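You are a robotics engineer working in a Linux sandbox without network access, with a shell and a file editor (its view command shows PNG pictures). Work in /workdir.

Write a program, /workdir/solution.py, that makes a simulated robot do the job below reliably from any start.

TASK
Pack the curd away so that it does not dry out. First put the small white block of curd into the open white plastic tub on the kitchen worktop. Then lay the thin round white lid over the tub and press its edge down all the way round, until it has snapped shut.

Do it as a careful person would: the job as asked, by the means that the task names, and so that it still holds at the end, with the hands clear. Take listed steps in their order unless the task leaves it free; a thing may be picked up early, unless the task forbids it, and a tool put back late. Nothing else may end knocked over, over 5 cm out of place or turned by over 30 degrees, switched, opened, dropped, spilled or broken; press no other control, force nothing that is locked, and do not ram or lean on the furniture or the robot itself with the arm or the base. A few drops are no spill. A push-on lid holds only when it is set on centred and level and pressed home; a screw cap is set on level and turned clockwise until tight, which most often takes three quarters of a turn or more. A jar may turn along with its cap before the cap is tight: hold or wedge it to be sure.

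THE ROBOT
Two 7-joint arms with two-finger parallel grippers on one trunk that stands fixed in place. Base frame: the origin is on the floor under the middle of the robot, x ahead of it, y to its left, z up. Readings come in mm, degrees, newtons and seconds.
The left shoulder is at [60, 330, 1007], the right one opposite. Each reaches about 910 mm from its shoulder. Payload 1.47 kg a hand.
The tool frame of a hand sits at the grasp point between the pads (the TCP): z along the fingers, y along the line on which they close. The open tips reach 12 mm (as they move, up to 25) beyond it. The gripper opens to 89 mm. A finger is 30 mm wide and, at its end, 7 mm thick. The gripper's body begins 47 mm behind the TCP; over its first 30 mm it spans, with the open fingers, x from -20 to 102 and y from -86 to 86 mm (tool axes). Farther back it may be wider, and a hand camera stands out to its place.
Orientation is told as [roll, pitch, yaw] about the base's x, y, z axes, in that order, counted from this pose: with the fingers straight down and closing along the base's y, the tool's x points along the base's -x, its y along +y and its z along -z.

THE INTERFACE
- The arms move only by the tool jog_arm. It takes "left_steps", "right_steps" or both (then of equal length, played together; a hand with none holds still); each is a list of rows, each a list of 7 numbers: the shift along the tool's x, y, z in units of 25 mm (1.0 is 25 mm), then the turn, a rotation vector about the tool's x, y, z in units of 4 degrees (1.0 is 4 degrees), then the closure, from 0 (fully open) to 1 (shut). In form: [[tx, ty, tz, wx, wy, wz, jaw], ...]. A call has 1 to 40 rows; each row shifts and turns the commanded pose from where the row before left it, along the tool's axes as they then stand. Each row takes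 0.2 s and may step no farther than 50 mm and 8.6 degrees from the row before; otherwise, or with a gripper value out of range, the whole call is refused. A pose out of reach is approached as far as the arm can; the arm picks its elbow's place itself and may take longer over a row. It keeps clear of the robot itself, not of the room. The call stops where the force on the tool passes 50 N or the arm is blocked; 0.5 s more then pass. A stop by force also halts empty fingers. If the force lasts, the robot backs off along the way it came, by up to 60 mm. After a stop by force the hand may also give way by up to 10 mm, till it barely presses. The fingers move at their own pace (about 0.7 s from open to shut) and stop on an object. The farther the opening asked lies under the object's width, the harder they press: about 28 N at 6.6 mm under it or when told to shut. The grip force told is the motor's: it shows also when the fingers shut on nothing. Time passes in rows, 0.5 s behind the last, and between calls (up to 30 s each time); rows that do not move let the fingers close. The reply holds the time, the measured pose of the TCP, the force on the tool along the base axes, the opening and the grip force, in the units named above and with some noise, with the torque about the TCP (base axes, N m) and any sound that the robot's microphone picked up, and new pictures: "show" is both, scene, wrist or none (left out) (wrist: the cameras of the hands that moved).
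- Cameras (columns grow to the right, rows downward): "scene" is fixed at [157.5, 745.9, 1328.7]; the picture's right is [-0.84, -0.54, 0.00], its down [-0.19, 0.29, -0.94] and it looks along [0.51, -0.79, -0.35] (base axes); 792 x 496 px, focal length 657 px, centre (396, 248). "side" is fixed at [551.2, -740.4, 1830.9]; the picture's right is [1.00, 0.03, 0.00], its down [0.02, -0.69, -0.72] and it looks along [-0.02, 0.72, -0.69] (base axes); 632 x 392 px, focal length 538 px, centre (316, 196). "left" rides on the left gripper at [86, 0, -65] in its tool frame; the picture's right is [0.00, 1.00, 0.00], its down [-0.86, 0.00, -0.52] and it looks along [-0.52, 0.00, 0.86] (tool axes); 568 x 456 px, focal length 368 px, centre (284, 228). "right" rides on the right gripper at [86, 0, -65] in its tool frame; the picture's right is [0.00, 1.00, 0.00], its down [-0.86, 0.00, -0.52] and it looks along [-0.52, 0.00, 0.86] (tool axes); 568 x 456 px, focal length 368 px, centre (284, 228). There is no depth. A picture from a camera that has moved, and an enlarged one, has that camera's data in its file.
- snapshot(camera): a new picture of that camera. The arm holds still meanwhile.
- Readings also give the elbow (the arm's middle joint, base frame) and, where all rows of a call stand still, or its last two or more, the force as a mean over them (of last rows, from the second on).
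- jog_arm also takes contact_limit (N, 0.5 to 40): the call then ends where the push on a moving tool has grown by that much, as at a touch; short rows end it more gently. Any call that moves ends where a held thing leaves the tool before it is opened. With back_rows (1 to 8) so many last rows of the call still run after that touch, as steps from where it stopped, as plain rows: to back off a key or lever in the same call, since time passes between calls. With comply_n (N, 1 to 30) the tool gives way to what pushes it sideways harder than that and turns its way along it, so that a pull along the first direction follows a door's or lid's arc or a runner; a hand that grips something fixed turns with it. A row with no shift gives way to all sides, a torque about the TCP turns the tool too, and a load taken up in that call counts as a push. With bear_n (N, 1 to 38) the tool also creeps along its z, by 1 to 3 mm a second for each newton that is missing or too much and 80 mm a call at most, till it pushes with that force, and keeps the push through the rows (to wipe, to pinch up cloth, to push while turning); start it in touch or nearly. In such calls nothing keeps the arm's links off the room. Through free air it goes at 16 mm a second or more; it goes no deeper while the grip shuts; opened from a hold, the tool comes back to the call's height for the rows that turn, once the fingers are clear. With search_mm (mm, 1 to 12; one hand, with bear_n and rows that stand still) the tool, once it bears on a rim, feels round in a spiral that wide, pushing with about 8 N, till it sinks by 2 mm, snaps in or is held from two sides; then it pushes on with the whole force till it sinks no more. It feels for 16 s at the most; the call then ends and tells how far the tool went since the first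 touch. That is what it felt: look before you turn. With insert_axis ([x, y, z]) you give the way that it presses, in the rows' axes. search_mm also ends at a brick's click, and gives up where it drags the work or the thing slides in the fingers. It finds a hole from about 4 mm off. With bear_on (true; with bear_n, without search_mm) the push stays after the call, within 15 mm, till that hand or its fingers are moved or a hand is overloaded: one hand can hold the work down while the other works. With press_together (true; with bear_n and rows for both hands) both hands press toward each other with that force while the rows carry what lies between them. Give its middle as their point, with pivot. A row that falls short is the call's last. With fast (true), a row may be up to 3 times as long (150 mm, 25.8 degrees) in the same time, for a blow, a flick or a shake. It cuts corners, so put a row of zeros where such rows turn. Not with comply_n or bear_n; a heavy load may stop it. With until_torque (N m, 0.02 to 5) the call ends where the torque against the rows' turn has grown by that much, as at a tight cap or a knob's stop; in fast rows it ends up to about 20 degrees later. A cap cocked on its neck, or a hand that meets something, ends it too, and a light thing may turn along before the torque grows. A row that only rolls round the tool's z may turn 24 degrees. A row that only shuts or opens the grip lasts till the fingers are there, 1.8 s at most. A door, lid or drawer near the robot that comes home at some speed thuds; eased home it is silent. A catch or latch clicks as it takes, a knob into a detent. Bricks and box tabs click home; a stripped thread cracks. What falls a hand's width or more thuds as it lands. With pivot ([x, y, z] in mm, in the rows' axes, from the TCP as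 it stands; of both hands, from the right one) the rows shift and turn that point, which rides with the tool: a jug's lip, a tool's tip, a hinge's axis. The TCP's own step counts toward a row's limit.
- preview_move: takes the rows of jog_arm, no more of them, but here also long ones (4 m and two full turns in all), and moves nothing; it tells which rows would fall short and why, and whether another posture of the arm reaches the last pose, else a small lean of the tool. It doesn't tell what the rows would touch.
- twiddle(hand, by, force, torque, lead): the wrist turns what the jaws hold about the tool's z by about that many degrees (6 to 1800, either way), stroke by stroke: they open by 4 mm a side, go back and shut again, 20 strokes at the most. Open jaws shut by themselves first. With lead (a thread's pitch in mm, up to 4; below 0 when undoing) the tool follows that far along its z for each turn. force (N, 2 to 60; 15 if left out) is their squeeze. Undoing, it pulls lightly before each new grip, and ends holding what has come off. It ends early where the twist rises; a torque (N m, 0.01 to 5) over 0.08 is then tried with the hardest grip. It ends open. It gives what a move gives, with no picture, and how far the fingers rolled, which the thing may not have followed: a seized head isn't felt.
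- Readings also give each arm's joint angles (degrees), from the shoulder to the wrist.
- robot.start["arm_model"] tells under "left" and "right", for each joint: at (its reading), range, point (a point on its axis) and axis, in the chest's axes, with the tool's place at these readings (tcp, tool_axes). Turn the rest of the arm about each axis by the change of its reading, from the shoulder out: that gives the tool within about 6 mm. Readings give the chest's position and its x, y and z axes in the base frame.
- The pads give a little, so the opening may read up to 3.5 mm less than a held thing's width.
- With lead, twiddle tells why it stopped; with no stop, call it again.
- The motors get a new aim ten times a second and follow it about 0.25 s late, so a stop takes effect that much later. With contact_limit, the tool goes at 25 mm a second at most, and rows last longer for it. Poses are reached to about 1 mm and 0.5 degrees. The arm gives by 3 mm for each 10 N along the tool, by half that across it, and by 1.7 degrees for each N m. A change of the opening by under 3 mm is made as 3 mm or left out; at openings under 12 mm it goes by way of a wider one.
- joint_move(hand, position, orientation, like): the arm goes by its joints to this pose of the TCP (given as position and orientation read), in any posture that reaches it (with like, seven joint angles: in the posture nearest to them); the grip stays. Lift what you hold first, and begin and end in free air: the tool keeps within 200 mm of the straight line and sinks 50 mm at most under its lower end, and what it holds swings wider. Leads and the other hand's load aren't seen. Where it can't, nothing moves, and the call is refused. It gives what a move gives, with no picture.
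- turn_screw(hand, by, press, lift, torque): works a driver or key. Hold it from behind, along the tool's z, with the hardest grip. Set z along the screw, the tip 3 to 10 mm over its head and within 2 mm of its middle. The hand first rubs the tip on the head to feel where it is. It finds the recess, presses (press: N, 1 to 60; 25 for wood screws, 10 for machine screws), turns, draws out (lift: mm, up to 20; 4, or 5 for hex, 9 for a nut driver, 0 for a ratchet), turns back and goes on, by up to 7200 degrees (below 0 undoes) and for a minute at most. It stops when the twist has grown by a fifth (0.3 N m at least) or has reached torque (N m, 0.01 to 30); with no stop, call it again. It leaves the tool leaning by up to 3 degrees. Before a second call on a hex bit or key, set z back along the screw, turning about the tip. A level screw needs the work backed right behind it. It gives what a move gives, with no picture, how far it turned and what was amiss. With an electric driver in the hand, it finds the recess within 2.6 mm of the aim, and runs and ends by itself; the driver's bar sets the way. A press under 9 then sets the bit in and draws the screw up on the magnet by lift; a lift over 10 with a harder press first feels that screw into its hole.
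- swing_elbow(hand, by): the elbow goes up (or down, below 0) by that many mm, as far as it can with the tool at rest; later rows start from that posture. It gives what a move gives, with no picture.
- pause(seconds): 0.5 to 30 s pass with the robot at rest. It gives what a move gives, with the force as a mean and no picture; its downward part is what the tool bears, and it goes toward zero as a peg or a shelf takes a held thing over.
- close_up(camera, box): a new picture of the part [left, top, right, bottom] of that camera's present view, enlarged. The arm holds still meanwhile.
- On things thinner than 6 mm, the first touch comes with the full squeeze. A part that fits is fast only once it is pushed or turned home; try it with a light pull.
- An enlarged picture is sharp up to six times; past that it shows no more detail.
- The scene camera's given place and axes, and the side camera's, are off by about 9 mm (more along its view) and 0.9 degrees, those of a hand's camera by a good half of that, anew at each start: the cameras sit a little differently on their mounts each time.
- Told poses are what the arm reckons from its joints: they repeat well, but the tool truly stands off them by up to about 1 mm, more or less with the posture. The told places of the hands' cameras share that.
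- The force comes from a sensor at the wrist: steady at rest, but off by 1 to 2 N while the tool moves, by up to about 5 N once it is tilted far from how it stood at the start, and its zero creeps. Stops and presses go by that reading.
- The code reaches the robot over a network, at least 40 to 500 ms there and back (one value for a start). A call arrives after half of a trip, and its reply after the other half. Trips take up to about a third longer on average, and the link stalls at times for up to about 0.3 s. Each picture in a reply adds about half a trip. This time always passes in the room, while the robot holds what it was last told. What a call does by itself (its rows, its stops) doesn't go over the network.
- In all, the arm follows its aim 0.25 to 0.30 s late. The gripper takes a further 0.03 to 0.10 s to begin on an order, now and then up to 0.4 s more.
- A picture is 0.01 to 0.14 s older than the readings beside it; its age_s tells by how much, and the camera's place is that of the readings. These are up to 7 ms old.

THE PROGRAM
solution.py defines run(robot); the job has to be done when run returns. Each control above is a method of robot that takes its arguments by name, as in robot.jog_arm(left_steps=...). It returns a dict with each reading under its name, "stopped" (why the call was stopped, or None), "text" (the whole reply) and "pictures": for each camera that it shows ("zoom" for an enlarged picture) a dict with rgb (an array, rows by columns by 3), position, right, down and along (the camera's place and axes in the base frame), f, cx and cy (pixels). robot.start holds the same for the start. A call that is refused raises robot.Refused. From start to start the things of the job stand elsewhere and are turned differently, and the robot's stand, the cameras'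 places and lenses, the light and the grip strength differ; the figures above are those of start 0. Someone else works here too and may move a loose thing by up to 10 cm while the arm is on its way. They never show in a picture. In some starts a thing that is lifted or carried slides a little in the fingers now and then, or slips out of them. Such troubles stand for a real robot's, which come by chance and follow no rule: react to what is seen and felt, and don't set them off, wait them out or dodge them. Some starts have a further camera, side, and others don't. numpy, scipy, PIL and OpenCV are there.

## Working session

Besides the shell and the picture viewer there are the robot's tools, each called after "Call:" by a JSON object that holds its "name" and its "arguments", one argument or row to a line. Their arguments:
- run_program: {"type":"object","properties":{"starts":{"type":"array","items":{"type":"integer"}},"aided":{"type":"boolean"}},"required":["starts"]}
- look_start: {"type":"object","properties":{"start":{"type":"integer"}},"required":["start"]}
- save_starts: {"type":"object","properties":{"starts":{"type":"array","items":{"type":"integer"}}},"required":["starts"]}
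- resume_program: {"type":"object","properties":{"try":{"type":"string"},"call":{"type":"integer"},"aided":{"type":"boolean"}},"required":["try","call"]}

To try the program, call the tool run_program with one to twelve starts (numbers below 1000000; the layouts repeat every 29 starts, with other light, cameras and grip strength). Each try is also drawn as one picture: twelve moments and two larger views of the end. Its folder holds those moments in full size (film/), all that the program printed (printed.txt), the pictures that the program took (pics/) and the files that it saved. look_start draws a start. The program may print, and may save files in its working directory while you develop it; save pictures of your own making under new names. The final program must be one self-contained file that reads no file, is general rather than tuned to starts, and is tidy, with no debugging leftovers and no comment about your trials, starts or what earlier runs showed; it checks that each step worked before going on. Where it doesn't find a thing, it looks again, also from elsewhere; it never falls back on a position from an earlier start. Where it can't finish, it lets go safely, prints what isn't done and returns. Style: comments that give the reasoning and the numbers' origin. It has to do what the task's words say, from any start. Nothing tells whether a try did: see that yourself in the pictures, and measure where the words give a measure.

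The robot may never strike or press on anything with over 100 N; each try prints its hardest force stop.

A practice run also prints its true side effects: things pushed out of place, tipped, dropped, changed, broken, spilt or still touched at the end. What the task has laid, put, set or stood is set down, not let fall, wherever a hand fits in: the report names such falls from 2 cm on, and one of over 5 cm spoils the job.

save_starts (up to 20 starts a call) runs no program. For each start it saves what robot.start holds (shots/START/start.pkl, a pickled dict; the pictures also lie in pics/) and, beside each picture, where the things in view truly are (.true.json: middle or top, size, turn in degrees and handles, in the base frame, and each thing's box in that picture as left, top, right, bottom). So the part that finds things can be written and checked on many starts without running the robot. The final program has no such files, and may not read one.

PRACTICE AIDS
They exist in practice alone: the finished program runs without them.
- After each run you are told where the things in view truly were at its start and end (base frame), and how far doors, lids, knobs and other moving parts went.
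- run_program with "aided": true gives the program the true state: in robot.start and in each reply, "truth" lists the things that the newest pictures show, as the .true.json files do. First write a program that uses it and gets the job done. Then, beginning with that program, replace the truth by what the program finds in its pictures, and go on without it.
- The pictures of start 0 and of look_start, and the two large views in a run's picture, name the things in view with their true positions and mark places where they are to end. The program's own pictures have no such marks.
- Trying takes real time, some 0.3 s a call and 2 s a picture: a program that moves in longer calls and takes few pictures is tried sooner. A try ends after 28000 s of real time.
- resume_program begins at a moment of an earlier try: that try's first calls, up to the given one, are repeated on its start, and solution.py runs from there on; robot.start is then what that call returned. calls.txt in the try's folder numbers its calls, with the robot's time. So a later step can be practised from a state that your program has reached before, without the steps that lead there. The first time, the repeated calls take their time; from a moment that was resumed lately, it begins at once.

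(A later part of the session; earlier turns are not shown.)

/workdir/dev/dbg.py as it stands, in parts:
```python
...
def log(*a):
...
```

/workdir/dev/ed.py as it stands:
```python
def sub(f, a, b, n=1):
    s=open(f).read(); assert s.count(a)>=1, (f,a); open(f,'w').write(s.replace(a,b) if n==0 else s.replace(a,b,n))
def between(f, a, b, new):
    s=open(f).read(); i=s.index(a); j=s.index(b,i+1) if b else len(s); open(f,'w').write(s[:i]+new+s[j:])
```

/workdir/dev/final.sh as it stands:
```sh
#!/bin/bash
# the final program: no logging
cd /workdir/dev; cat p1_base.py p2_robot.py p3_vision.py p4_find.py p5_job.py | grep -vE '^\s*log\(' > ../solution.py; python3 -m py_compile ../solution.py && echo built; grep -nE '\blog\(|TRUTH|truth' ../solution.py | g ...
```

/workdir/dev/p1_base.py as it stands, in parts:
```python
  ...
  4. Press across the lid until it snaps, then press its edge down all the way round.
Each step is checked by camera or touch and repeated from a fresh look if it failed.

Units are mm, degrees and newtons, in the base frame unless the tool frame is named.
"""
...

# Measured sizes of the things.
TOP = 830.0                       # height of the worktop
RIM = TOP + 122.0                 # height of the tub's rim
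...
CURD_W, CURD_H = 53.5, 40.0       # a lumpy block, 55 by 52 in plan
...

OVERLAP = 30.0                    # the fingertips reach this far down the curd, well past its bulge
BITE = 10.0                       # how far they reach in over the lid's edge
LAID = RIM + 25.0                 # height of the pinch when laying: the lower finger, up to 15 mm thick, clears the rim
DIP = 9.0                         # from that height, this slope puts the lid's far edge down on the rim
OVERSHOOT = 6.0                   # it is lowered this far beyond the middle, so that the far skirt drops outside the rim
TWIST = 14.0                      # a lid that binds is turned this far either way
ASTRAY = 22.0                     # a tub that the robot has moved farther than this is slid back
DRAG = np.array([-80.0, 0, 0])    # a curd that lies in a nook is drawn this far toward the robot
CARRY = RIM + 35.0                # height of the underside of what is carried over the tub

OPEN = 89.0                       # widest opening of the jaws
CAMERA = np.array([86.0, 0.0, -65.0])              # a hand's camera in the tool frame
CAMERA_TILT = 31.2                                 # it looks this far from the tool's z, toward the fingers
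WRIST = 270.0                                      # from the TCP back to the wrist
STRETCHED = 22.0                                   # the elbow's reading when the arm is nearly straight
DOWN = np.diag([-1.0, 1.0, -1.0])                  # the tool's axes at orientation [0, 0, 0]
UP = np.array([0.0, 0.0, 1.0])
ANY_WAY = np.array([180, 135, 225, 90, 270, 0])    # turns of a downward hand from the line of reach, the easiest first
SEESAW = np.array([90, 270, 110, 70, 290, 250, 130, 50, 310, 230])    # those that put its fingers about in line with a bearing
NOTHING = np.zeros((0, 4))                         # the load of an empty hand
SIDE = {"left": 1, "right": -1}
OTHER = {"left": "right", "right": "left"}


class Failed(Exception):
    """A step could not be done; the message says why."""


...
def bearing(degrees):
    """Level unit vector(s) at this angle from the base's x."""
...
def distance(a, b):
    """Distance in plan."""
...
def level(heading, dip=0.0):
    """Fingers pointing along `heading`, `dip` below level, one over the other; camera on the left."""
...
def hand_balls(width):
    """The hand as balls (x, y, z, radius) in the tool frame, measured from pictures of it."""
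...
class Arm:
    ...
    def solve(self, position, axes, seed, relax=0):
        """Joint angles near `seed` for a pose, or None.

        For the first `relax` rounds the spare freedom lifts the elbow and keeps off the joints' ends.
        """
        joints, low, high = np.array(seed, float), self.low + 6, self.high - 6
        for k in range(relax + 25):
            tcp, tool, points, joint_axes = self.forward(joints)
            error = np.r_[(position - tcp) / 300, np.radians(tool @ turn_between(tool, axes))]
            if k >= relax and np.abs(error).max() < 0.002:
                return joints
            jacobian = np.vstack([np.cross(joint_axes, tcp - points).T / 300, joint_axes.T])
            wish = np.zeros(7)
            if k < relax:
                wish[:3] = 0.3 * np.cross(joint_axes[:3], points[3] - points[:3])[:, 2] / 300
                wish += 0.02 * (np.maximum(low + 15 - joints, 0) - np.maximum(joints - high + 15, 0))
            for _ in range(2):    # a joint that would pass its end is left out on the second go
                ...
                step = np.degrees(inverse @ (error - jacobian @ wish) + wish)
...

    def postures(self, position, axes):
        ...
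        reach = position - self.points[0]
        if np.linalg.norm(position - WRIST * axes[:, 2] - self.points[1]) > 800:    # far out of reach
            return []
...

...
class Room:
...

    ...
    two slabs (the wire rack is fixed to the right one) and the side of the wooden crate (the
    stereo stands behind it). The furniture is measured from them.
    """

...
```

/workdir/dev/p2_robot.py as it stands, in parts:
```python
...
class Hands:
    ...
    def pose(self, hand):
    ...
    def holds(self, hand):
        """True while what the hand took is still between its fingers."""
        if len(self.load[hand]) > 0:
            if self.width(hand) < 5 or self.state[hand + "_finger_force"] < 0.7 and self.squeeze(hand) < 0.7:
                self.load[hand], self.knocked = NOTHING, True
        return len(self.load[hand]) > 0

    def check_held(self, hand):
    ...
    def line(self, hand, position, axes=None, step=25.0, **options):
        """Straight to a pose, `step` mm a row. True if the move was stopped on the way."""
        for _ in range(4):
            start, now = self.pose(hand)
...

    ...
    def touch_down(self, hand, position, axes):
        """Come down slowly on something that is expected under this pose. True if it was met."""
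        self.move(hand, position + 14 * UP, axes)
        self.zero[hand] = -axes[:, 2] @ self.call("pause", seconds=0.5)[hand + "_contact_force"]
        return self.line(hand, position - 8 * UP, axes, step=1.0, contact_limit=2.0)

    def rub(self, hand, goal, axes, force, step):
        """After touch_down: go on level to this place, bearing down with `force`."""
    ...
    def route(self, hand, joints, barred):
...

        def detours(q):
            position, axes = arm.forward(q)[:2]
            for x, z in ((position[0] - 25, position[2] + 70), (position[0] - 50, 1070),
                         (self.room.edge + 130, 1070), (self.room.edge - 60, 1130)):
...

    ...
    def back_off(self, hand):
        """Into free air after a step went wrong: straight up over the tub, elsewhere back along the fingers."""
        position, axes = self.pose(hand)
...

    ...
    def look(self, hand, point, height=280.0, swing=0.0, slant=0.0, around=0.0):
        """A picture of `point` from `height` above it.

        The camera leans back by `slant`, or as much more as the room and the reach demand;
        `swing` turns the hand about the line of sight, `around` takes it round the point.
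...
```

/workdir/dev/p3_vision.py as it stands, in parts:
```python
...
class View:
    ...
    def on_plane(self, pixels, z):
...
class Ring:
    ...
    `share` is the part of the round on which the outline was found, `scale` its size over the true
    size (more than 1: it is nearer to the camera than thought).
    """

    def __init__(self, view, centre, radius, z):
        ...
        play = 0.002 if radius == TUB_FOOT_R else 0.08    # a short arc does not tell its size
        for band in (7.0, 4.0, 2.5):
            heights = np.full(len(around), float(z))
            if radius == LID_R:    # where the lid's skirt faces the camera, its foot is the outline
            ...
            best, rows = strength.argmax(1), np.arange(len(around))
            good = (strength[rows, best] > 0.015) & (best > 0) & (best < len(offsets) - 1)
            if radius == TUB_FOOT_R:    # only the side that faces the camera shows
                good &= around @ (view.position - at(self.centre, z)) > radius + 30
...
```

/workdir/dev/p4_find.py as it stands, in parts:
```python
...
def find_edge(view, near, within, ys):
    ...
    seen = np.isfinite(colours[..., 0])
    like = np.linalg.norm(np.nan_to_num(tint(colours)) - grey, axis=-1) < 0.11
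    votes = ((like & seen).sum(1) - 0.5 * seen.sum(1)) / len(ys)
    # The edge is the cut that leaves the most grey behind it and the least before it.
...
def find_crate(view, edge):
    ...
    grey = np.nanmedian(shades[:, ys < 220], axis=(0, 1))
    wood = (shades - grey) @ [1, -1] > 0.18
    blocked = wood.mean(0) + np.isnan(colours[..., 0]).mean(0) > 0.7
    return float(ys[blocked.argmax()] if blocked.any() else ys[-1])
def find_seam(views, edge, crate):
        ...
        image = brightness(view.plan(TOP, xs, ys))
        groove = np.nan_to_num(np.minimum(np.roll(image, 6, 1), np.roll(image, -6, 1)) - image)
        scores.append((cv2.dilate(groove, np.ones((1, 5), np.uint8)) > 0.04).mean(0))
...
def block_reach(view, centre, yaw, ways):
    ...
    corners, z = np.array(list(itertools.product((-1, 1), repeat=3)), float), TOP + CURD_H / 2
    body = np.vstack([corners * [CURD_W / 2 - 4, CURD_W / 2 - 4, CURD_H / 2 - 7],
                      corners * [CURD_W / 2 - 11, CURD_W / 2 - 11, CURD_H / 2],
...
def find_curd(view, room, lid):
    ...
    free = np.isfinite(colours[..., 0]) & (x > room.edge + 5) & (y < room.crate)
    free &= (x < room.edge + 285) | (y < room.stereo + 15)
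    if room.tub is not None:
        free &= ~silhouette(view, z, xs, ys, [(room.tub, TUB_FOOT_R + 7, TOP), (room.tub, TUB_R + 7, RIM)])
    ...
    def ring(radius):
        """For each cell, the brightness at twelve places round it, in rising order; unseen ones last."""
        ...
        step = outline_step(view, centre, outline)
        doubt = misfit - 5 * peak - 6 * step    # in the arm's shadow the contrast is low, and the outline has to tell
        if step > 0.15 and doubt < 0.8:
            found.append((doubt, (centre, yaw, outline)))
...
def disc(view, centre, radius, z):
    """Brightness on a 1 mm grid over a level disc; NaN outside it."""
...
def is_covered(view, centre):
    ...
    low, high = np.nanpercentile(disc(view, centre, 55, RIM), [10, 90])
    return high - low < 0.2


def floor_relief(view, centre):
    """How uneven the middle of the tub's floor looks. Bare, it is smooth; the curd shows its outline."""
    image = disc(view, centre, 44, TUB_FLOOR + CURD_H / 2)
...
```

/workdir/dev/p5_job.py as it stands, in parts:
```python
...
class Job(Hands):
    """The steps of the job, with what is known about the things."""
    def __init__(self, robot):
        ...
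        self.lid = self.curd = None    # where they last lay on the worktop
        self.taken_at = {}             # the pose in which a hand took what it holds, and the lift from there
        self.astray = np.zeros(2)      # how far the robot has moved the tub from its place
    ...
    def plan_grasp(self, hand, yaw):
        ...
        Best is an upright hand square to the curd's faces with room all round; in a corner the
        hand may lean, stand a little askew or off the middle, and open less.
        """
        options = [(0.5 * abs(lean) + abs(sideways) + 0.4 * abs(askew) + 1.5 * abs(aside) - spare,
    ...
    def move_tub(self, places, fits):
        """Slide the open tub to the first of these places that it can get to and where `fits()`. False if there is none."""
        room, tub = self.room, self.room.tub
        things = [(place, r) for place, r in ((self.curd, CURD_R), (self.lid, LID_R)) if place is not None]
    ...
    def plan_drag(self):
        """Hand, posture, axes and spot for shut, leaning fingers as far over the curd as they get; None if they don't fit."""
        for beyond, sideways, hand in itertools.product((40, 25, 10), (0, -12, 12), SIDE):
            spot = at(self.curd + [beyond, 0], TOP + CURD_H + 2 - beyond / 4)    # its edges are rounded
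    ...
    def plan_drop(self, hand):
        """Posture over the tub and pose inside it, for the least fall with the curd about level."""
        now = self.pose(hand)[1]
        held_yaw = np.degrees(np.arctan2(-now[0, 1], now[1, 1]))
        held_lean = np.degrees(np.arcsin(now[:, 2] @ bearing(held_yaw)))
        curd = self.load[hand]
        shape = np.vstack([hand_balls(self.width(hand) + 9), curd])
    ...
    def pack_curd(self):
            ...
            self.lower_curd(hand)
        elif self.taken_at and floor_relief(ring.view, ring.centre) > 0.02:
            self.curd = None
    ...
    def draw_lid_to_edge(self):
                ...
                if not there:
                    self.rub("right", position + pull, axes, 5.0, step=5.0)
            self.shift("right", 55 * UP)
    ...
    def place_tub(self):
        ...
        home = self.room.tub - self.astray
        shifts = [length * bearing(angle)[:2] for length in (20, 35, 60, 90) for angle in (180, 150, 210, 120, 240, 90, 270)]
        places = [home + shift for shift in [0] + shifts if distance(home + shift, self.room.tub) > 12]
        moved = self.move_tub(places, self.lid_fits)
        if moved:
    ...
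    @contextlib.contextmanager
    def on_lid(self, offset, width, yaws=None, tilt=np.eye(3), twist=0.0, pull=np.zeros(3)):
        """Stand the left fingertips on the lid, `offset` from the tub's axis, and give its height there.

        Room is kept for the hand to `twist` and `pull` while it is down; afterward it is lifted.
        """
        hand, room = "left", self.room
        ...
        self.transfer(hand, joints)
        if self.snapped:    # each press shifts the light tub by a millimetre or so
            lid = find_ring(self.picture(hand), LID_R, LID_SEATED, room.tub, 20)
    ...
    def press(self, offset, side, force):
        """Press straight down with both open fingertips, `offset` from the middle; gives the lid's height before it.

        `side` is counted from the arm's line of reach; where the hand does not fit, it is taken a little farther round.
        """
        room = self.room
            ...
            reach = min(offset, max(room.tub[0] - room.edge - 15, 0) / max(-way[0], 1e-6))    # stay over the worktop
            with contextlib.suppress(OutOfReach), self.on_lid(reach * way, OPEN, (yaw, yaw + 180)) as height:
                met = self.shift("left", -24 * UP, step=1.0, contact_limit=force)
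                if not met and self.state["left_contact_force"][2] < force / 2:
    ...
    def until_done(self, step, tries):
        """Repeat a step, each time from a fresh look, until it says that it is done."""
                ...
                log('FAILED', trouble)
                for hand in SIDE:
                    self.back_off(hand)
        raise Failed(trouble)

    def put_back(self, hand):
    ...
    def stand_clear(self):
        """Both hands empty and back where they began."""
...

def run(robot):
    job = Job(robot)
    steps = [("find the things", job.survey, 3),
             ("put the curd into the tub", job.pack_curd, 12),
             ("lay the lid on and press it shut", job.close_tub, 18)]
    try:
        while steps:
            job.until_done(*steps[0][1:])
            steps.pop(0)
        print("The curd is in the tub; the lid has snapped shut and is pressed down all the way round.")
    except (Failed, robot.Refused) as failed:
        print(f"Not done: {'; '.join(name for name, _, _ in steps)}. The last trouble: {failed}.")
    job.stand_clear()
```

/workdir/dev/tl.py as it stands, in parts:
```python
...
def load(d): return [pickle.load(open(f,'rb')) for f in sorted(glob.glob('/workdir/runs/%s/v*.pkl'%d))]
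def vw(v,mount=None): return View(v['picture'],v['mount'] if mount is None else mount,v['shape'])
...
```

```bash
cd /workdir/dev; cat > /tmp/x.py <<'E'
from ed import *
# ---- behaviour
sub('p5_job.py','''tilt=np.eye(3), twist=0.0, pull=np.zeros(3)):
        """Stand the left fingertips on the lid, `offset` from the tub's axis, and give its height there.

        Room is kept for the hand to `twist` and `pull` while it is down; afterward it is lifted.
        """''','''tilt=np.eye(3), twist=0.0, pull=np.zeros(3), aim=False):
        """Stand the left fingertips on the lid, `offset` from the tub's axis, and give its height there.

        Room is kept for the hand to `twist` and `pull` while it is down; afterward it is lifted.
        With `aim`, a last look from just above makes sure of the seated lid's place.
        """''')
sub('p5_job.py','        if self.snapped:    # each press shifts','        if aim:    # each press shifts')
sub('p5_job.py','''            with contextlib.suppress(OutOfReach), self.on_lid(reach * way, OPEN, (yaw, yaw + 180)) as height:
''','''            with contextlib.suppress(OutOfReach), self.on_lid(reach * way, OPEN, (yaw, yaw + 180), aim=True) as height:
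''')
sub('p5_job.py','''                for hand in SIDE:
                    self.back_off(hand)
''','''                for hand in SIDE:
                    with contextlib.suppress(Failed, self.robot.Refused):    # the next try plans from where it is
                        self.back_off(hand)
''')
between('p5_job.py','def run(robot):',None,'''def run(robot):
    job = Job(robot)
    # Each step with its number of tries. Untroubled, the curd takes two and the lid three or four;
    # the rest leaves room for things that are moved, slip or bind.
    steps = [("find the things", job.survey, 3),
             ("put the curd into the tub", job.pack_curd, 12),
             ("lay the lid on and press it shut", job.close_tub, 18)]
    try:
        while steps:
            job.until_done(*steps[0][1:])
            steps.pop(0)
        print("The curd is in the tub; the lid has snapped shut and is pressed down all the way round.")
    except Exception as trouble:    # whatever went wrong, the hands have to let go and stand clear
        print(f"Not done: {'; '.join(name for name, _, _ in steps)}. The last trouble: {trouble}.")
    job.stand_clear()
''')
# ---- comments
between('p1_base.py','Each step is checked by','Units are','''Each step is checked by camera, touch or sound and repeated from a fresh look if it failed, so a
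thing that was moved or has slipped is found anew. Every move is checked beforehand against a
model of the arm and the furniture, since the robot keeps clear of itself only.

''')
sub('p1_base.py','# Measured sizes of the things.','# Measured sizes of the things; their places are always taken from the pictures.')
between('p1_base.py','OVERLAP = 30.0','\n\nclass Failed','''OVERLAP = 30.0                    # the fingertips reach this far down the curd, well past its bulge
DRAG = np.array([-80.0, 0, 0])    # a curd in a nook is drawn this far toward the robot: about half a hand's width
BITE = 10.0                       # how far the fingertips reach in over the lid's edge
LAID = RIM + 25.0                 # height of that pinch when laying: the lower finger, 15 mm thick, clears the rim
DIP = 9.0                         # from that height, this slope puts the lid's far edge down on the rim
OVERSHOOT = 6.0                   # it is lowered this far beyond the middle, so that its far skirt misses the rim
TWIST = 14.0                      # a lid that binds is turned this far either way; its tight spots are 22 apart
ASTRAY = 22.0                     # a tub moved farther than this is slid back: under half of the 50 mm allowed
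CARRY = RIM + 35.0                # height of the underside of what is carried over the tub

OPEN = 89.0                                        # widest opening of the jaws
CAMERA = np.array([86.0, 0.0, -65.0])              # a hand's camera in the tool frame
CAMERA_TILT = 31.2                                 # it looks this far from the tool's z, toward the fingers
WRIST = 270.0                                      # from the TCP back to the wrist
STRETCHED = 22.0                                   # the elbow's reading when the arm is nearly straight
DOWN = np.diag([-1.0, 1.0, -1.0])                  # the tool's axes at orientation [0, 0, 0]
UP = np.array([0.0, 0.0, 1.0])
NOTHING = np.zeros((0, 4))                         # the load of an empty hand
SIDE = {"left": 1, "right": -1}
OTHER = {"left": "right", "right": "left"}

# Turns of a downward hand, the easiest first: any, counted from the arm's line of reach, and
# those that put its two fingers about in line with a bearing.
ANY_WAY = np.array([180, 135, 225, 90, 270, 0])
SEESAW = np.array([90, 270, 110, 70, 290, 250, 130, 50, 310, 230])
''')
sub('p1_base.py','''        For the first `relax` rounds the spare freedom lifts the elbow and keeps off the joints' ends.
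''','''        Damped least squares, in which 300 mm count as one radian. For the first `relax` rounds
        the spare freedom lifts the elbow and keeps off the joints' ends.
''')
sub('p1_base.py','> 800:    # far out of reach','> 800:    # more than the arm is long')
sub('p1_base.py','''    stereo stands behind it). The furniture is measured from them.
''','''    stereo stands behind it). The furniture is measured from them, as boxes of x, y and z ranges.
    While the seam is not seen, the rack and the side table are taken as large as they could be.
''')
# p2
sub('p2_robot.py','''        """True while what the hand took is still between its fingers."""
''','''        """True while what the hand took is still between its fingers.

        Without the lid they shut to under half its thickness; without the curd they stay where
        they are, and their force falls to its noise.
        """
''')
sub('p2_robot.py','''        """Straight to a pose, `step` mm a row. True if the move was stopped on the way."""
''','''        """Straight to a pose, `step` mm or 6 degrees a row. True if the move was stopped on the way.

        The rows count in 25 mm and 4 degrees; a still one at the end lets the lagging arm arrive.
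        """
''')
sub('p2_robot.py','''        """Come down slowly on something that is expected under this pose. True if it was met."""
''','''        """Come down slowly on something that is expected under this pose. True if it was met.

        2 N is the lightest touch that stands out from the moving sensor's error.
        """
''')
sub('p2_robot.py','''        def detours(q):
''','''        def detours(q):
            """The same grip drawn back and up: a little, over the crate's posts, or clear of the worktop."""
''')
sub('p2_robot.py','''straight up over the tub, elsewhere back along the fingers."""''','''straight up over the tub, elsewhere back or up."""''')
sub('p2_robot.py','''        """A picture of `point` from `height` above it.

''','''        """A picture of `point` from `height` above it; from 280 mm, a pixel covers 0.75 mm.

''')
# p3
sub('p3_vision.py','''        for band in (7.0, 4.0, 2.5):
''','''        for band in (7.0, 4.0, 2.5):    # the outline is sought in an ever narrower band round the last fit
''')
sub('p3_vision.py','''            good = (strength[rows, best] > 0.015) & (best > 0) & (best < len(offsets) - 1)
''','''            good = (best > 0) & (best < len(offsets) - 1) & (strength[rows, best] > 0.015)    # above the grain
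''')
sub('p3_vision.py','''    size (more than 1: it is nearer to the camera than thought).
''','''    size (more than 1: it is nearer to the camera than thought). A thing in full view gives a share
    near 1, one that the fingers half hide about 0.5, chance edges up to 0.3.
''')
# p4
sub('p4_find.py','''axis=-1) < 0.11
''','''axis=-1) < 0.11    # the tiles are far redder
''')
sub('p4_find.py','''    wood = (shades - grey) @ [1, -1] > 0.18
''','''    wood = (shades - grey) @ [1, -1] > 0.18    # a fifth more red, against blue, than the worktop has
''')
sub('p4_find.py','''        groove = np.nan_to_num(''','''        # A groove is darker than the slabs 3 mm to either side, along a good part of its length.
        groove = np.nan_to_num(''')
sub('p4_find.py','''    body = np.vstack([corners * [CURD_W / 2 - 4,''','''    # A box with rounded edges and bulging sides.
    body = np.vstack([corners * [CURD_W / 2 - 4,''')
sub('p4_find.py','''    free &= (x < room.edge + 285) | (y < room.stereo + 15)
''','''    free &= (x < room.edge + 285) | (y < room.stereo + 15)    # not under the stereo
''')
sub('p4_find.py','''        doubt = misfit - 5 * peak - 6 * step    # in the arm's shadow the contrast is low, and the outline has to tell
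''','''        # In the arm's shadow the contrast is low, and the outline has to tell. The curd fits to 1.5 mm
        # (3 mm on its side) with a step of 0.4; glints on the furniture fit worse and have half that step.
        doubt = misfit - 5 * peak - 6 * step
''')
sub('p4_find.py','''    return high - low < 0.2
''','''    return high - low < 0.2    # the shade makes a difference of a half or more
''')
sub('p4_find.py','''Bare, it is smooth; the curd shows its outline."""''','''Bare, it gives about 0.01; the curd's outline 0.03 or more."""''')
# p5
sub('p5_job.py','''        self.taken_at = {}             # the pose in which a hand took what it holds, and the lift from there''','''        self.taken_at = {}             # the pose in which a hand last took a thing, and the lift from there''')
sub('p5_job.py','''        hand may lean, stand a little askew or off the middle, and open less.
''','''        hand may lean, stand a little askew or off the middle, and open less. Costs count in mm
        of room: a degree of lean is worth half a millimetre, and more than 15 mm is no gain.
''')
sub('p5_job.py','''        """Hand, posture, axes and spot for shut, leaning fingers as far over the curd as they get; None if they don't fit."""
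''','''        """Hand, posture, axes and spot for a drag, or None.

        Shut, leaning fingers need less room than a grasp. They go as far over the curd as they can:
        behind its far edge they rake it along, while on its top they draw it by friction alone.
        """
''')
sub('p5_job.py','''        """Slide the open tub to the first of these places that it can get to and where `fits()`. False if there is none."""
''','''        """Slide the open tub to the first of these places that is free and where `fits()`. False if none is."""
''')
sub('p5_job.py','''        shifts = [length * bearing(angle)[:2] for length in (20, 35, 60, 90) for angle in (180, 150, 210, 120, 240, 90, 270)]
''','''        shifts = [length * bearing(angle)[:2]
                  for length, angle in itertools.product((20, 35, 60, 90), (180, 150, 210, 120, 240, 90, 270))]
''')
sub('p5_job.py','''        """Press straight down with both open fingertips, `offset` from the middle; gives the lid's height before it.

        `side` is counted from the arm's line of reach; where the hand does not fit, it is taken a little farther round.
''','''        """Press straight down with both open fingertips, `offset` from the middle; gives the lid's height there.

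        `side` is counted from the arm's line of reach; where the hand does not fit, it is taken a
        little farther round.
''')
sub('p5_job.py','''self.rub("right", position + pull, axes, 5.0, step=5.0)''','''self.rub("right", position + pull, axes, 5.0, step=5.0)    # the pads grip better than the worktop''')
sub('p5_job.py','''        """Posture over the tub and pose inside it, for the least fall with the curd about level."""
''','''        """Posture over the tub and pose inside it, for the least fall with the curd about level.

        The hand is wider than the tub: it is lowered until it is 2 mm from the wall with its jaws opened.
        """
''')
E
PYTHONPATH=. python3 /tmp/x.py; ./final.sh; awk 'length>120{print NR": "length}' ../solution.py; python3 -m pyflakes ../solution.py 2>&1 | head; python3 - <<'E'
import re,ast
s=open('/workdir/solution.py').read(); t=ast.parse(s)
names=[n.name for n in ast.walk(t) if isinstance(n,(ast.FunctionDef,ast.ClassDef))]+re.findall(r'^([A-Z_]+)\b',s,re.M)
print([n for n in set(names) if len(re.findall(r'\b'+n+r'\b',s))<2])
E
cd ../runs; cat 06[0125]_start*/log.txt 07[12]*/log.txt | grep '^relief' | awk '{print $2}' | sort -n | awk '{if($1<0.02){lo=$1; n++} else if(!hi){hi=$1}} END{print "relief: largest bare",lo,"n",n,"smallest with curd",hi}'
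```

```text
built
1346: 121
python3.13: No module named pyflakes
['run']
relief: largest bare 0.019798224791884422 n 121 smallest with curd 0.0589103177189827
```

```bash
cd /workdir/dev; cat > t48.py <<'E'
from tl import *
import warnings; warnings.simplefilter('ignore')
rows=[]
for f in sorted(glob.glob('/workdir/runs/0[3-7]*_start*/v*.pkl'))[int(sys.argv[1])::2]:
    try: v=pickle.load(open(f,'rb'))
    except Exception: continue
    if not isinstance(v,dict) or 'look>picture' not in v.get('who','') or v['hand']!='left' or not v.get('truth') or not v['mount'].any(): continue
    t=v['truth']
    if not all(k in t for k in ('cream tub','curd block','cream tub cap')): continue
    view=vw(v); c=np.array(t['cream tub']['centre'][:2]); off=distance(view.on_plane(view.centre,RIM),c)
    slant=np.degrees(np.arccos(min(1,-view.axes[2,2])))
    if off>30 or slant>30 or v['pose'][0][2]>1200 or len(v['shape'])>len(hand_balls(OPEN)): continue
    cap=t['cream tub cap']['centre']; cur=t['curd block']['centre']
    st='cov' if cap[2]>940 and distance(cap,c)<12 else 'x' if cap[2]>860 else 'in' if distance(cur,c)<50 else 'bare'
    lo,hi=np.nanpercentile(disc(view,c,55,RIM),[10,90])
    rows.append((f[14:],st,floor_relief(view,c),hi-lo,slant))
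pickle.dump(rows,open('R%s.pkl'%sys.argv[1],'wb'))
E
export OMP_NUM_THREADS=1; python3 t48.py 0 & python3 t48.py 1; wait; python3 - <<'E'
import pickle,numpy as np
R=pickle.load(open('R0.pkl','rb'))+pickle.load(open('R1.pkl','rb'))
for st in ('bare','in','cov'):
    S=[r for r in R if r[1]==st]; A=np.array([r[2:] for r in S])
    print(st,len(S),'relief',np.percentile(A[:,0],[0,2,50,98,100]).round(3),'spread',np.percentile(A[:,1],[0,2,50,98,100]).round(2))
    k={'bare':lambda r:-r[2],'in':lambda r:r[2],'cov':lambda r:-r[3]}[st]
    print('   ',[(r[0],round(r[2],3),round(float(r[3]),2),round(r[4])) for r in sorted(S,key=k)[:4]])
    if st!='cov': print('   ',[(r[0],round(float(r[3]),2)) for r in sorted(S,key=lambda r:r[3])[:4]])
E
```

```text
bare 248 relief [0.007 0.007 0.01  0.02  0.022] spread [0.49 0.51 0.57 0.63 0.71]
    [('031_start5/v028.pkl', 0.022, 0.63, 0), ('030_start5/v097.pkl', 0.021, 0.64, 0), ('030_start5/v062.pkl', 0.02, 0.61, 0), ('030_start5/v035.pkl', 0.02, 0.62, 0)]
    [('065_start1024/v059.pkl', 0.49), ('060_start8/v035.pkl', 0.5), ('060_start8/v058.pkl', 0.51), ('065_start1024/v092.pkl', 0.51)]
in 429 relief [0.059 0.062 0.085 0.114 0.12 ] spread [0.7  0.75 0.83 0.94 0.95]
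    [('071_start1024/v066.pkl', 0.059, 0.79, 0), ('071_start1030/v052.pkl', 0.059, 0.76, 0), ('071_start1024/v064.pkl', 0.059, 0.78, 0), ('071_start1024/v068.pkl', 0.059, 0.79, 0)]
    [('062_start1012/v069.pkl', 0.7), ('062_start1012/v047.pkl', 0.72), ('062_start1012/v051.pkl', 0.72), ('069_start3002/v084.pkl', 0.73)]
cov 271 relief [0.002 0.002 0.003 0.007 0.008] spread [0.02 0.02 0.04 0.08 0.12]
    [('060_start8/v207.pkl', 0.002, 0.12, 0), ('060_start8/v267.pkl', 0.002, 0.11, 0), ('060_start8/v167.pkl', 0.003, 0.09, 0), ('062_start1007/v167.pkl', 0.006, 0.08, 0)]
```

```bash
cd /workdir/dev; cat > /tmp/x.py <<'E'
from ed import *
sub('p5_job.py','floor_relief(ring.view, ring.centre) > 0.02:','floor_relief(ring.view, ring.centre) > 0.037:')
sub('p4_find.py',"Bare, it gives about 0.01; the curd's outline 0.03 or more.","Bare, it gives 0.02 at most; the curd's outline 0.06 or more.")
sub('p4_find.py','return high - low < 0.2    # the shade makes a difference of a half or more','return high - low < 0.27    # the lid gives about 0.1 at most, the shade 0.5 or more')
E
PYTHONPATH=. python3 /tmp/x.py; cat > t49.py <<'E'
import glob,re,numpy as np,sys
np.set_printoptions(precision=2,suppress=True,linewidth=200)
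D={}
def add(k,v,d): D.setdefault(k,[]).append((v,d))
for f in sum((glob.glob('/workdir/runs/%s/log.txt'%g) for g in sys.argv[1:]),[]):
    d=f.split('/')[3]; snapped=False; prev=''
    for l in open(f):
        n=[float(x) for x in re.findall(r'-?\d+\.?\d*(?:e-?\d+)?',l)]
        if 'heard' in l and 'snap' in l: snapped=True
        if l.startswith('rim '): add('rim share (>.25)',n[2],d); add('rim off (<10)',np.hypot(*n[:2]),d)
        elif l.startswith('on tub') and 'True' in l: add('lid on tub share (>.5)',n[2],d)
        elif l.startswith('foot'): add('foot share (>.22)',n[2],d)
        elif l.startswith('watch'): add('watch share (>.5)',n[2],d); add('watch tub share',n[6],d)
        elif l.startswith('hover'): add('hover share (>.4)',n[2],d); add('hover off (<8)',np.hypot(*n[:2]),d)
        elif l.startswith('lid felt') and 'True' in l: add('lid felt (-3..4)',n[0],d)
        elif l.startswith('touch'):
            r=np.hypot(*n[:2])
            if snapped: add('touch snapped (<959.5)',n[2],d)
            elif r<0.01: add('touch centre (<959)',n[2],d)
        elif l.startswith('squeeze'): add('squeeze',n[2],d)
for k,v in D.items():
    a=np.array([x[0] for x in v]); print(k,len(a),np.percentile(a,[0,2,10,50,90,98,100]),v[a.argmin()][1],v[a.argmax()][1])
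print(np.sort([x[0] for x in D['touch centre (<959)']]).round(1)[::3]); print(np.sort([x[0] for x in D['lid felt (-3..4)']]).round(1)[:30])
E
python3 t49.py '06[01259]_*' '07[12]_*'
```

```text
squeeze 138 [ 0.    0.    0.    1.67  2.7   4.2  11.  ] 065_start1021 061_start28
rim share (>.25) 134 [0.21 0.28 0.49 0.6  0.68 0.76 0.78] 071_start1025 061_start25
rim off (<10) 134 [ 0.15  0.37  0.52  1.26  2.92  8.86 26.18] 060_start4 071_start1025
lid felt (-3..4) 99 [-7.34 -6.07 -1.02  0.06  0.46  0.66  1.06] 072_start2011 065_start1017
watch share (>.5) 128 [0.83 0.88 0.89 0.93 0.96 0.97 0.98] 071_start1030 060_start5
watch tub share 128 [0.2  0.2  0.26 0.36 0.47 0.57 0.59] 062_start1011 060_start12
lid on tub share (>.5) 168 [0.96 0.97 0.99 1.   1.   1.   1.  ] 065_start1017 060_start6
foot share (>.22) 166 [0.27 0.31 0.33 0.33 0.33 0.34 0.34] 060_start5 062_start1011
touch centre (<959) 154 [955.96 956.57 956.89 957.58 960.93 961.85 962.26] 071_start1026 072_start2011
hover share (>.4) 384 [0.   0.52 0.56 0.73 0.86 1.   1.  ] 071_start1024 062_start1006
hover off (<8) 384 [0.08 0.27 0.57 1.32 2.57 3.88 5.43] 071_start1032 072_start2011
touch snapped (<959.5) 385 [ -0.03 955.1  955.69 956.39 957.39 957.67 957.89] 060_start11 065_start1017
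[956.  956.6 956.7 956.8 956.9 956.9 957.  957.  957.1 957.1 957.1 957.2 957.2 957.2 957.3 957.3 957.3 957.3 957.4 957.4 957.4 957.4 957.5 957.5 957.6 957.6 957.6 957.7 957.7 957.7 957.8 957.8 957.9
 957.9 958.  958.2 958.4 958.7 958.8 958.9 960.  960.2 960.3 960.6 960.6 960.7 961.  961.3 961.5 961.6 961.9 962.3]
[-7.3 -6.7 -6.  -5.5 -5.5 -5.4 -5.4 -5.2 -5.1 -1.3 -0.9 -0.7 -0.5 -0.4 -0.3 -0.3 -0.2 -0.2 -0.2 -0.1 -0.1 -0.1 -0.1 -0.1 -0.1 -0.1 -0.1 -0.1 -0.1 -0.1]
```

```bash
cd /workdir/runs; grep -H '^squeeze' 06[01259]_*/log.txt 07[12]_*/log.txt | awk '$4>3.2{print $1,int($2),int($3),$4}'; grep -B7 -A5 '^squeeze.* 11' 061_start28/log.txt | cut -c1-175; grep -B3 -A3 '^hover.* 0.0 ' 071_start1024/log.txt | cut -c1-175 | head -20
```

```text
061_start28/log.txt:squeeze 52 44 11.0
062_start1005/log.txt:squeeze 53 45 4.2
071_start1029/log.txt:squeeze 55 47 4.2
071_start1030/log.txt:squeeze 55 47 5.0
072_start2018/log.txt:squeeze 60 52 3.4333333333333336
30 take_curd>move>line l t58 p 721.7,341.7,909.9 o -10.4,-15.7,17.9 F -0.2,0.2,-0.2 w 82.0 ff 0.1  | ock 742.0,340.0,850.0 t0 y-165.0 | tub 664.0,207.0,891.0 t0 y-167.0
31 pack_curd>take_curd>picture l t58 p 721.7,341.7,909.9 o -10.4,-15.7,17.9 F -0.2,0.2,-0.2 w 82.0 ff 0.1  | ock 742.0,340.0,850.0 t0 y-165.0 | tub 664.0,207.0,891.0 t0 y-167.
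curd_is_at [0.5  0.58 0.71] 36
32 pack_curd>take_curd>line l t63 p 738.0,337.6,862.8 o -10.4,-15.7,17.9 F -0.2,-0.1,0.2 w 82.0 ff 0.1  | ock 742.0,340.0,850.0 t0 y-165.0 | tub 664.0,207.0,891.0 t0 y-167.0
33 take_curd>squeeze_curd>grip l t65 p 738.0,337.5,863.0 o -10.4,-15.7,17.9 F -0.3,0.0,0.1 w 60.8 ff 0.0  | ock 742.0,340.0,850.0 t0 y-165.0 | tub 664.0,207.0,891.0 t0 y-167.0
34 take_curd>squeeze_curd>grip l t67 p 737.9,337.9,863.2 o -10.3,-15.7,17.8 F 0.5,0.0,0.2 w 49.1 ff 11.0 STOP | ock 743.0,339.0,850.0 t0 y-164.0 | tub 664.0,207.0,891.0 t0 y-1
   >> ['stopped in row 3 (left hand): the held thing left the tool; the commanded pose is now the measured one']
squeeze 52.768178990629835 44.768178990629835 11.0
38 take_curd>move>line l t74 p 707.1,337.3,878.1 o -10.3,-15.7,17.8 F -0.1,0.1,-1.1 w 46.1 ff 2.6  | ock 712.0,339.0,865.0 t1 y-164.0 | tub 664.0,207.0,891.0 t0 y-167.0
39 take_curd>move>line l t77 p 707.4,338.3,1020.9 o -10.3,-15.7,17.8 F 0.0,-0.1,-1.2 w 46.1 ff 2.5  | ock 712.0,340.0,1008.0 t1 y-164.0 | tub 664.0,207.0,891.0 t0 y-167.0
40 lower_curd>move>line l t80 p 669.1,206.0,1020.6 o -0.1,-12.1,15.2 F -0.1,0.1,-1.1 w 46.1 ff 2.5  | ock 673.0,209.0,1007.0 t10 y-164.0 | tub 664.0,207.0,891.0 t0 y-167.0 | c
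41 pack_curd>lower_curd>line l t82 p 668.6,205.6,999.1 o 0.0,-12.0,14.8 F -0.2,0.0,-1.1 w 46.1 ff 2.3  | ock 672.0,209.0,986.0 t10 y-164.0 | tub 664.0,207.0,891.0 t0 y-167.0 |
42 pack_curd>lower_curd>picture l t82 p 668.6,205.6,999.1 o 0.0,-12.0,14.8 F -0.2,0.0,-1.1 w 46.1 ff 2.3  | ock 672.0,209.0,986.0 t10 y-164.0 | tub 664.0,207.0,891.0 t0 y-167.
```

```bash
cd /workdir/dev; ls; wc -l p*.py; cat final.sh b.sh
```

```text
C.pkl
L.pkl
LAY.pkl
P0.pkl
P1.pkl
R0.pkl
R1.pkl
b.sh
dbg.py
drop.py
e1.py
e10.py
e11.py
e12.py
e13.py
e14.py
e15.py
e16.py
e17.py
e18.py
e19.py
e2.py
e20.py
e21.py
e22.py
e23.py
e24.py
e25.py
e26.py
e27.py
e28.py
e29.py
e3.py
e30.py
e4.py
e5.py
e6.py
e7.py
e8.py
e9.py
ed.py
end.sh
final.sh
last.sh
lay.py
lg.sh
lib.py
mk.sh
mont.py
p1_base.py
p2_robot.py
p3_vision.py
p4_find.py
p5_job.py
par.py
rs.py
sm.sh
t1.py
t10.py
t11.py
t12.py
t13.py
t14.py
t15.py
t16.py
t17.py
t18.py
t19.py
t2.py
t20.py
t21.py
t22.py
t23.py
t24.py
t25.py
t26.py
t27.py
t28.py
t29.py
t3.py
t30.py
t31.py
t32.py
t33.py
t34.py
t35.py
t36.py
t37.py
t38.py
t39.py
t4.py
t40.py
t41.py
t42.py
t43.py
t44.py
t45.py
t46.py
t47.py
t48.py
t49.py
t5.py
t6.py
t7.py
t8.py
t9.py
tl.py
x.sh
yaw.py
  293 p1_base.py
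  263 p2_robot.py
  124 p3_vision.py
  194 p4_find.py
  776 p5_job.py
   19 par.py
 1669 total
#!/bin/bash
# the final program: no logging
cd /workdir/dev; cat p1_base.py p2_robot.py p3_vision.py p4_find.py p5_job.py | grep -vE '^\s*log\(' > ../solution.py; python3 -m py_compile ../solution.py && echo built; grep -nE '\blog\(|TRUTH|truth' ../solution.py | grep -v np.log
#!/bin/bash
cd /workdir/dev; ./mk.sh p1_base.py p2_robot.py p3_vision.py p4_find.py p5_job.py dbg.py "$@"
```

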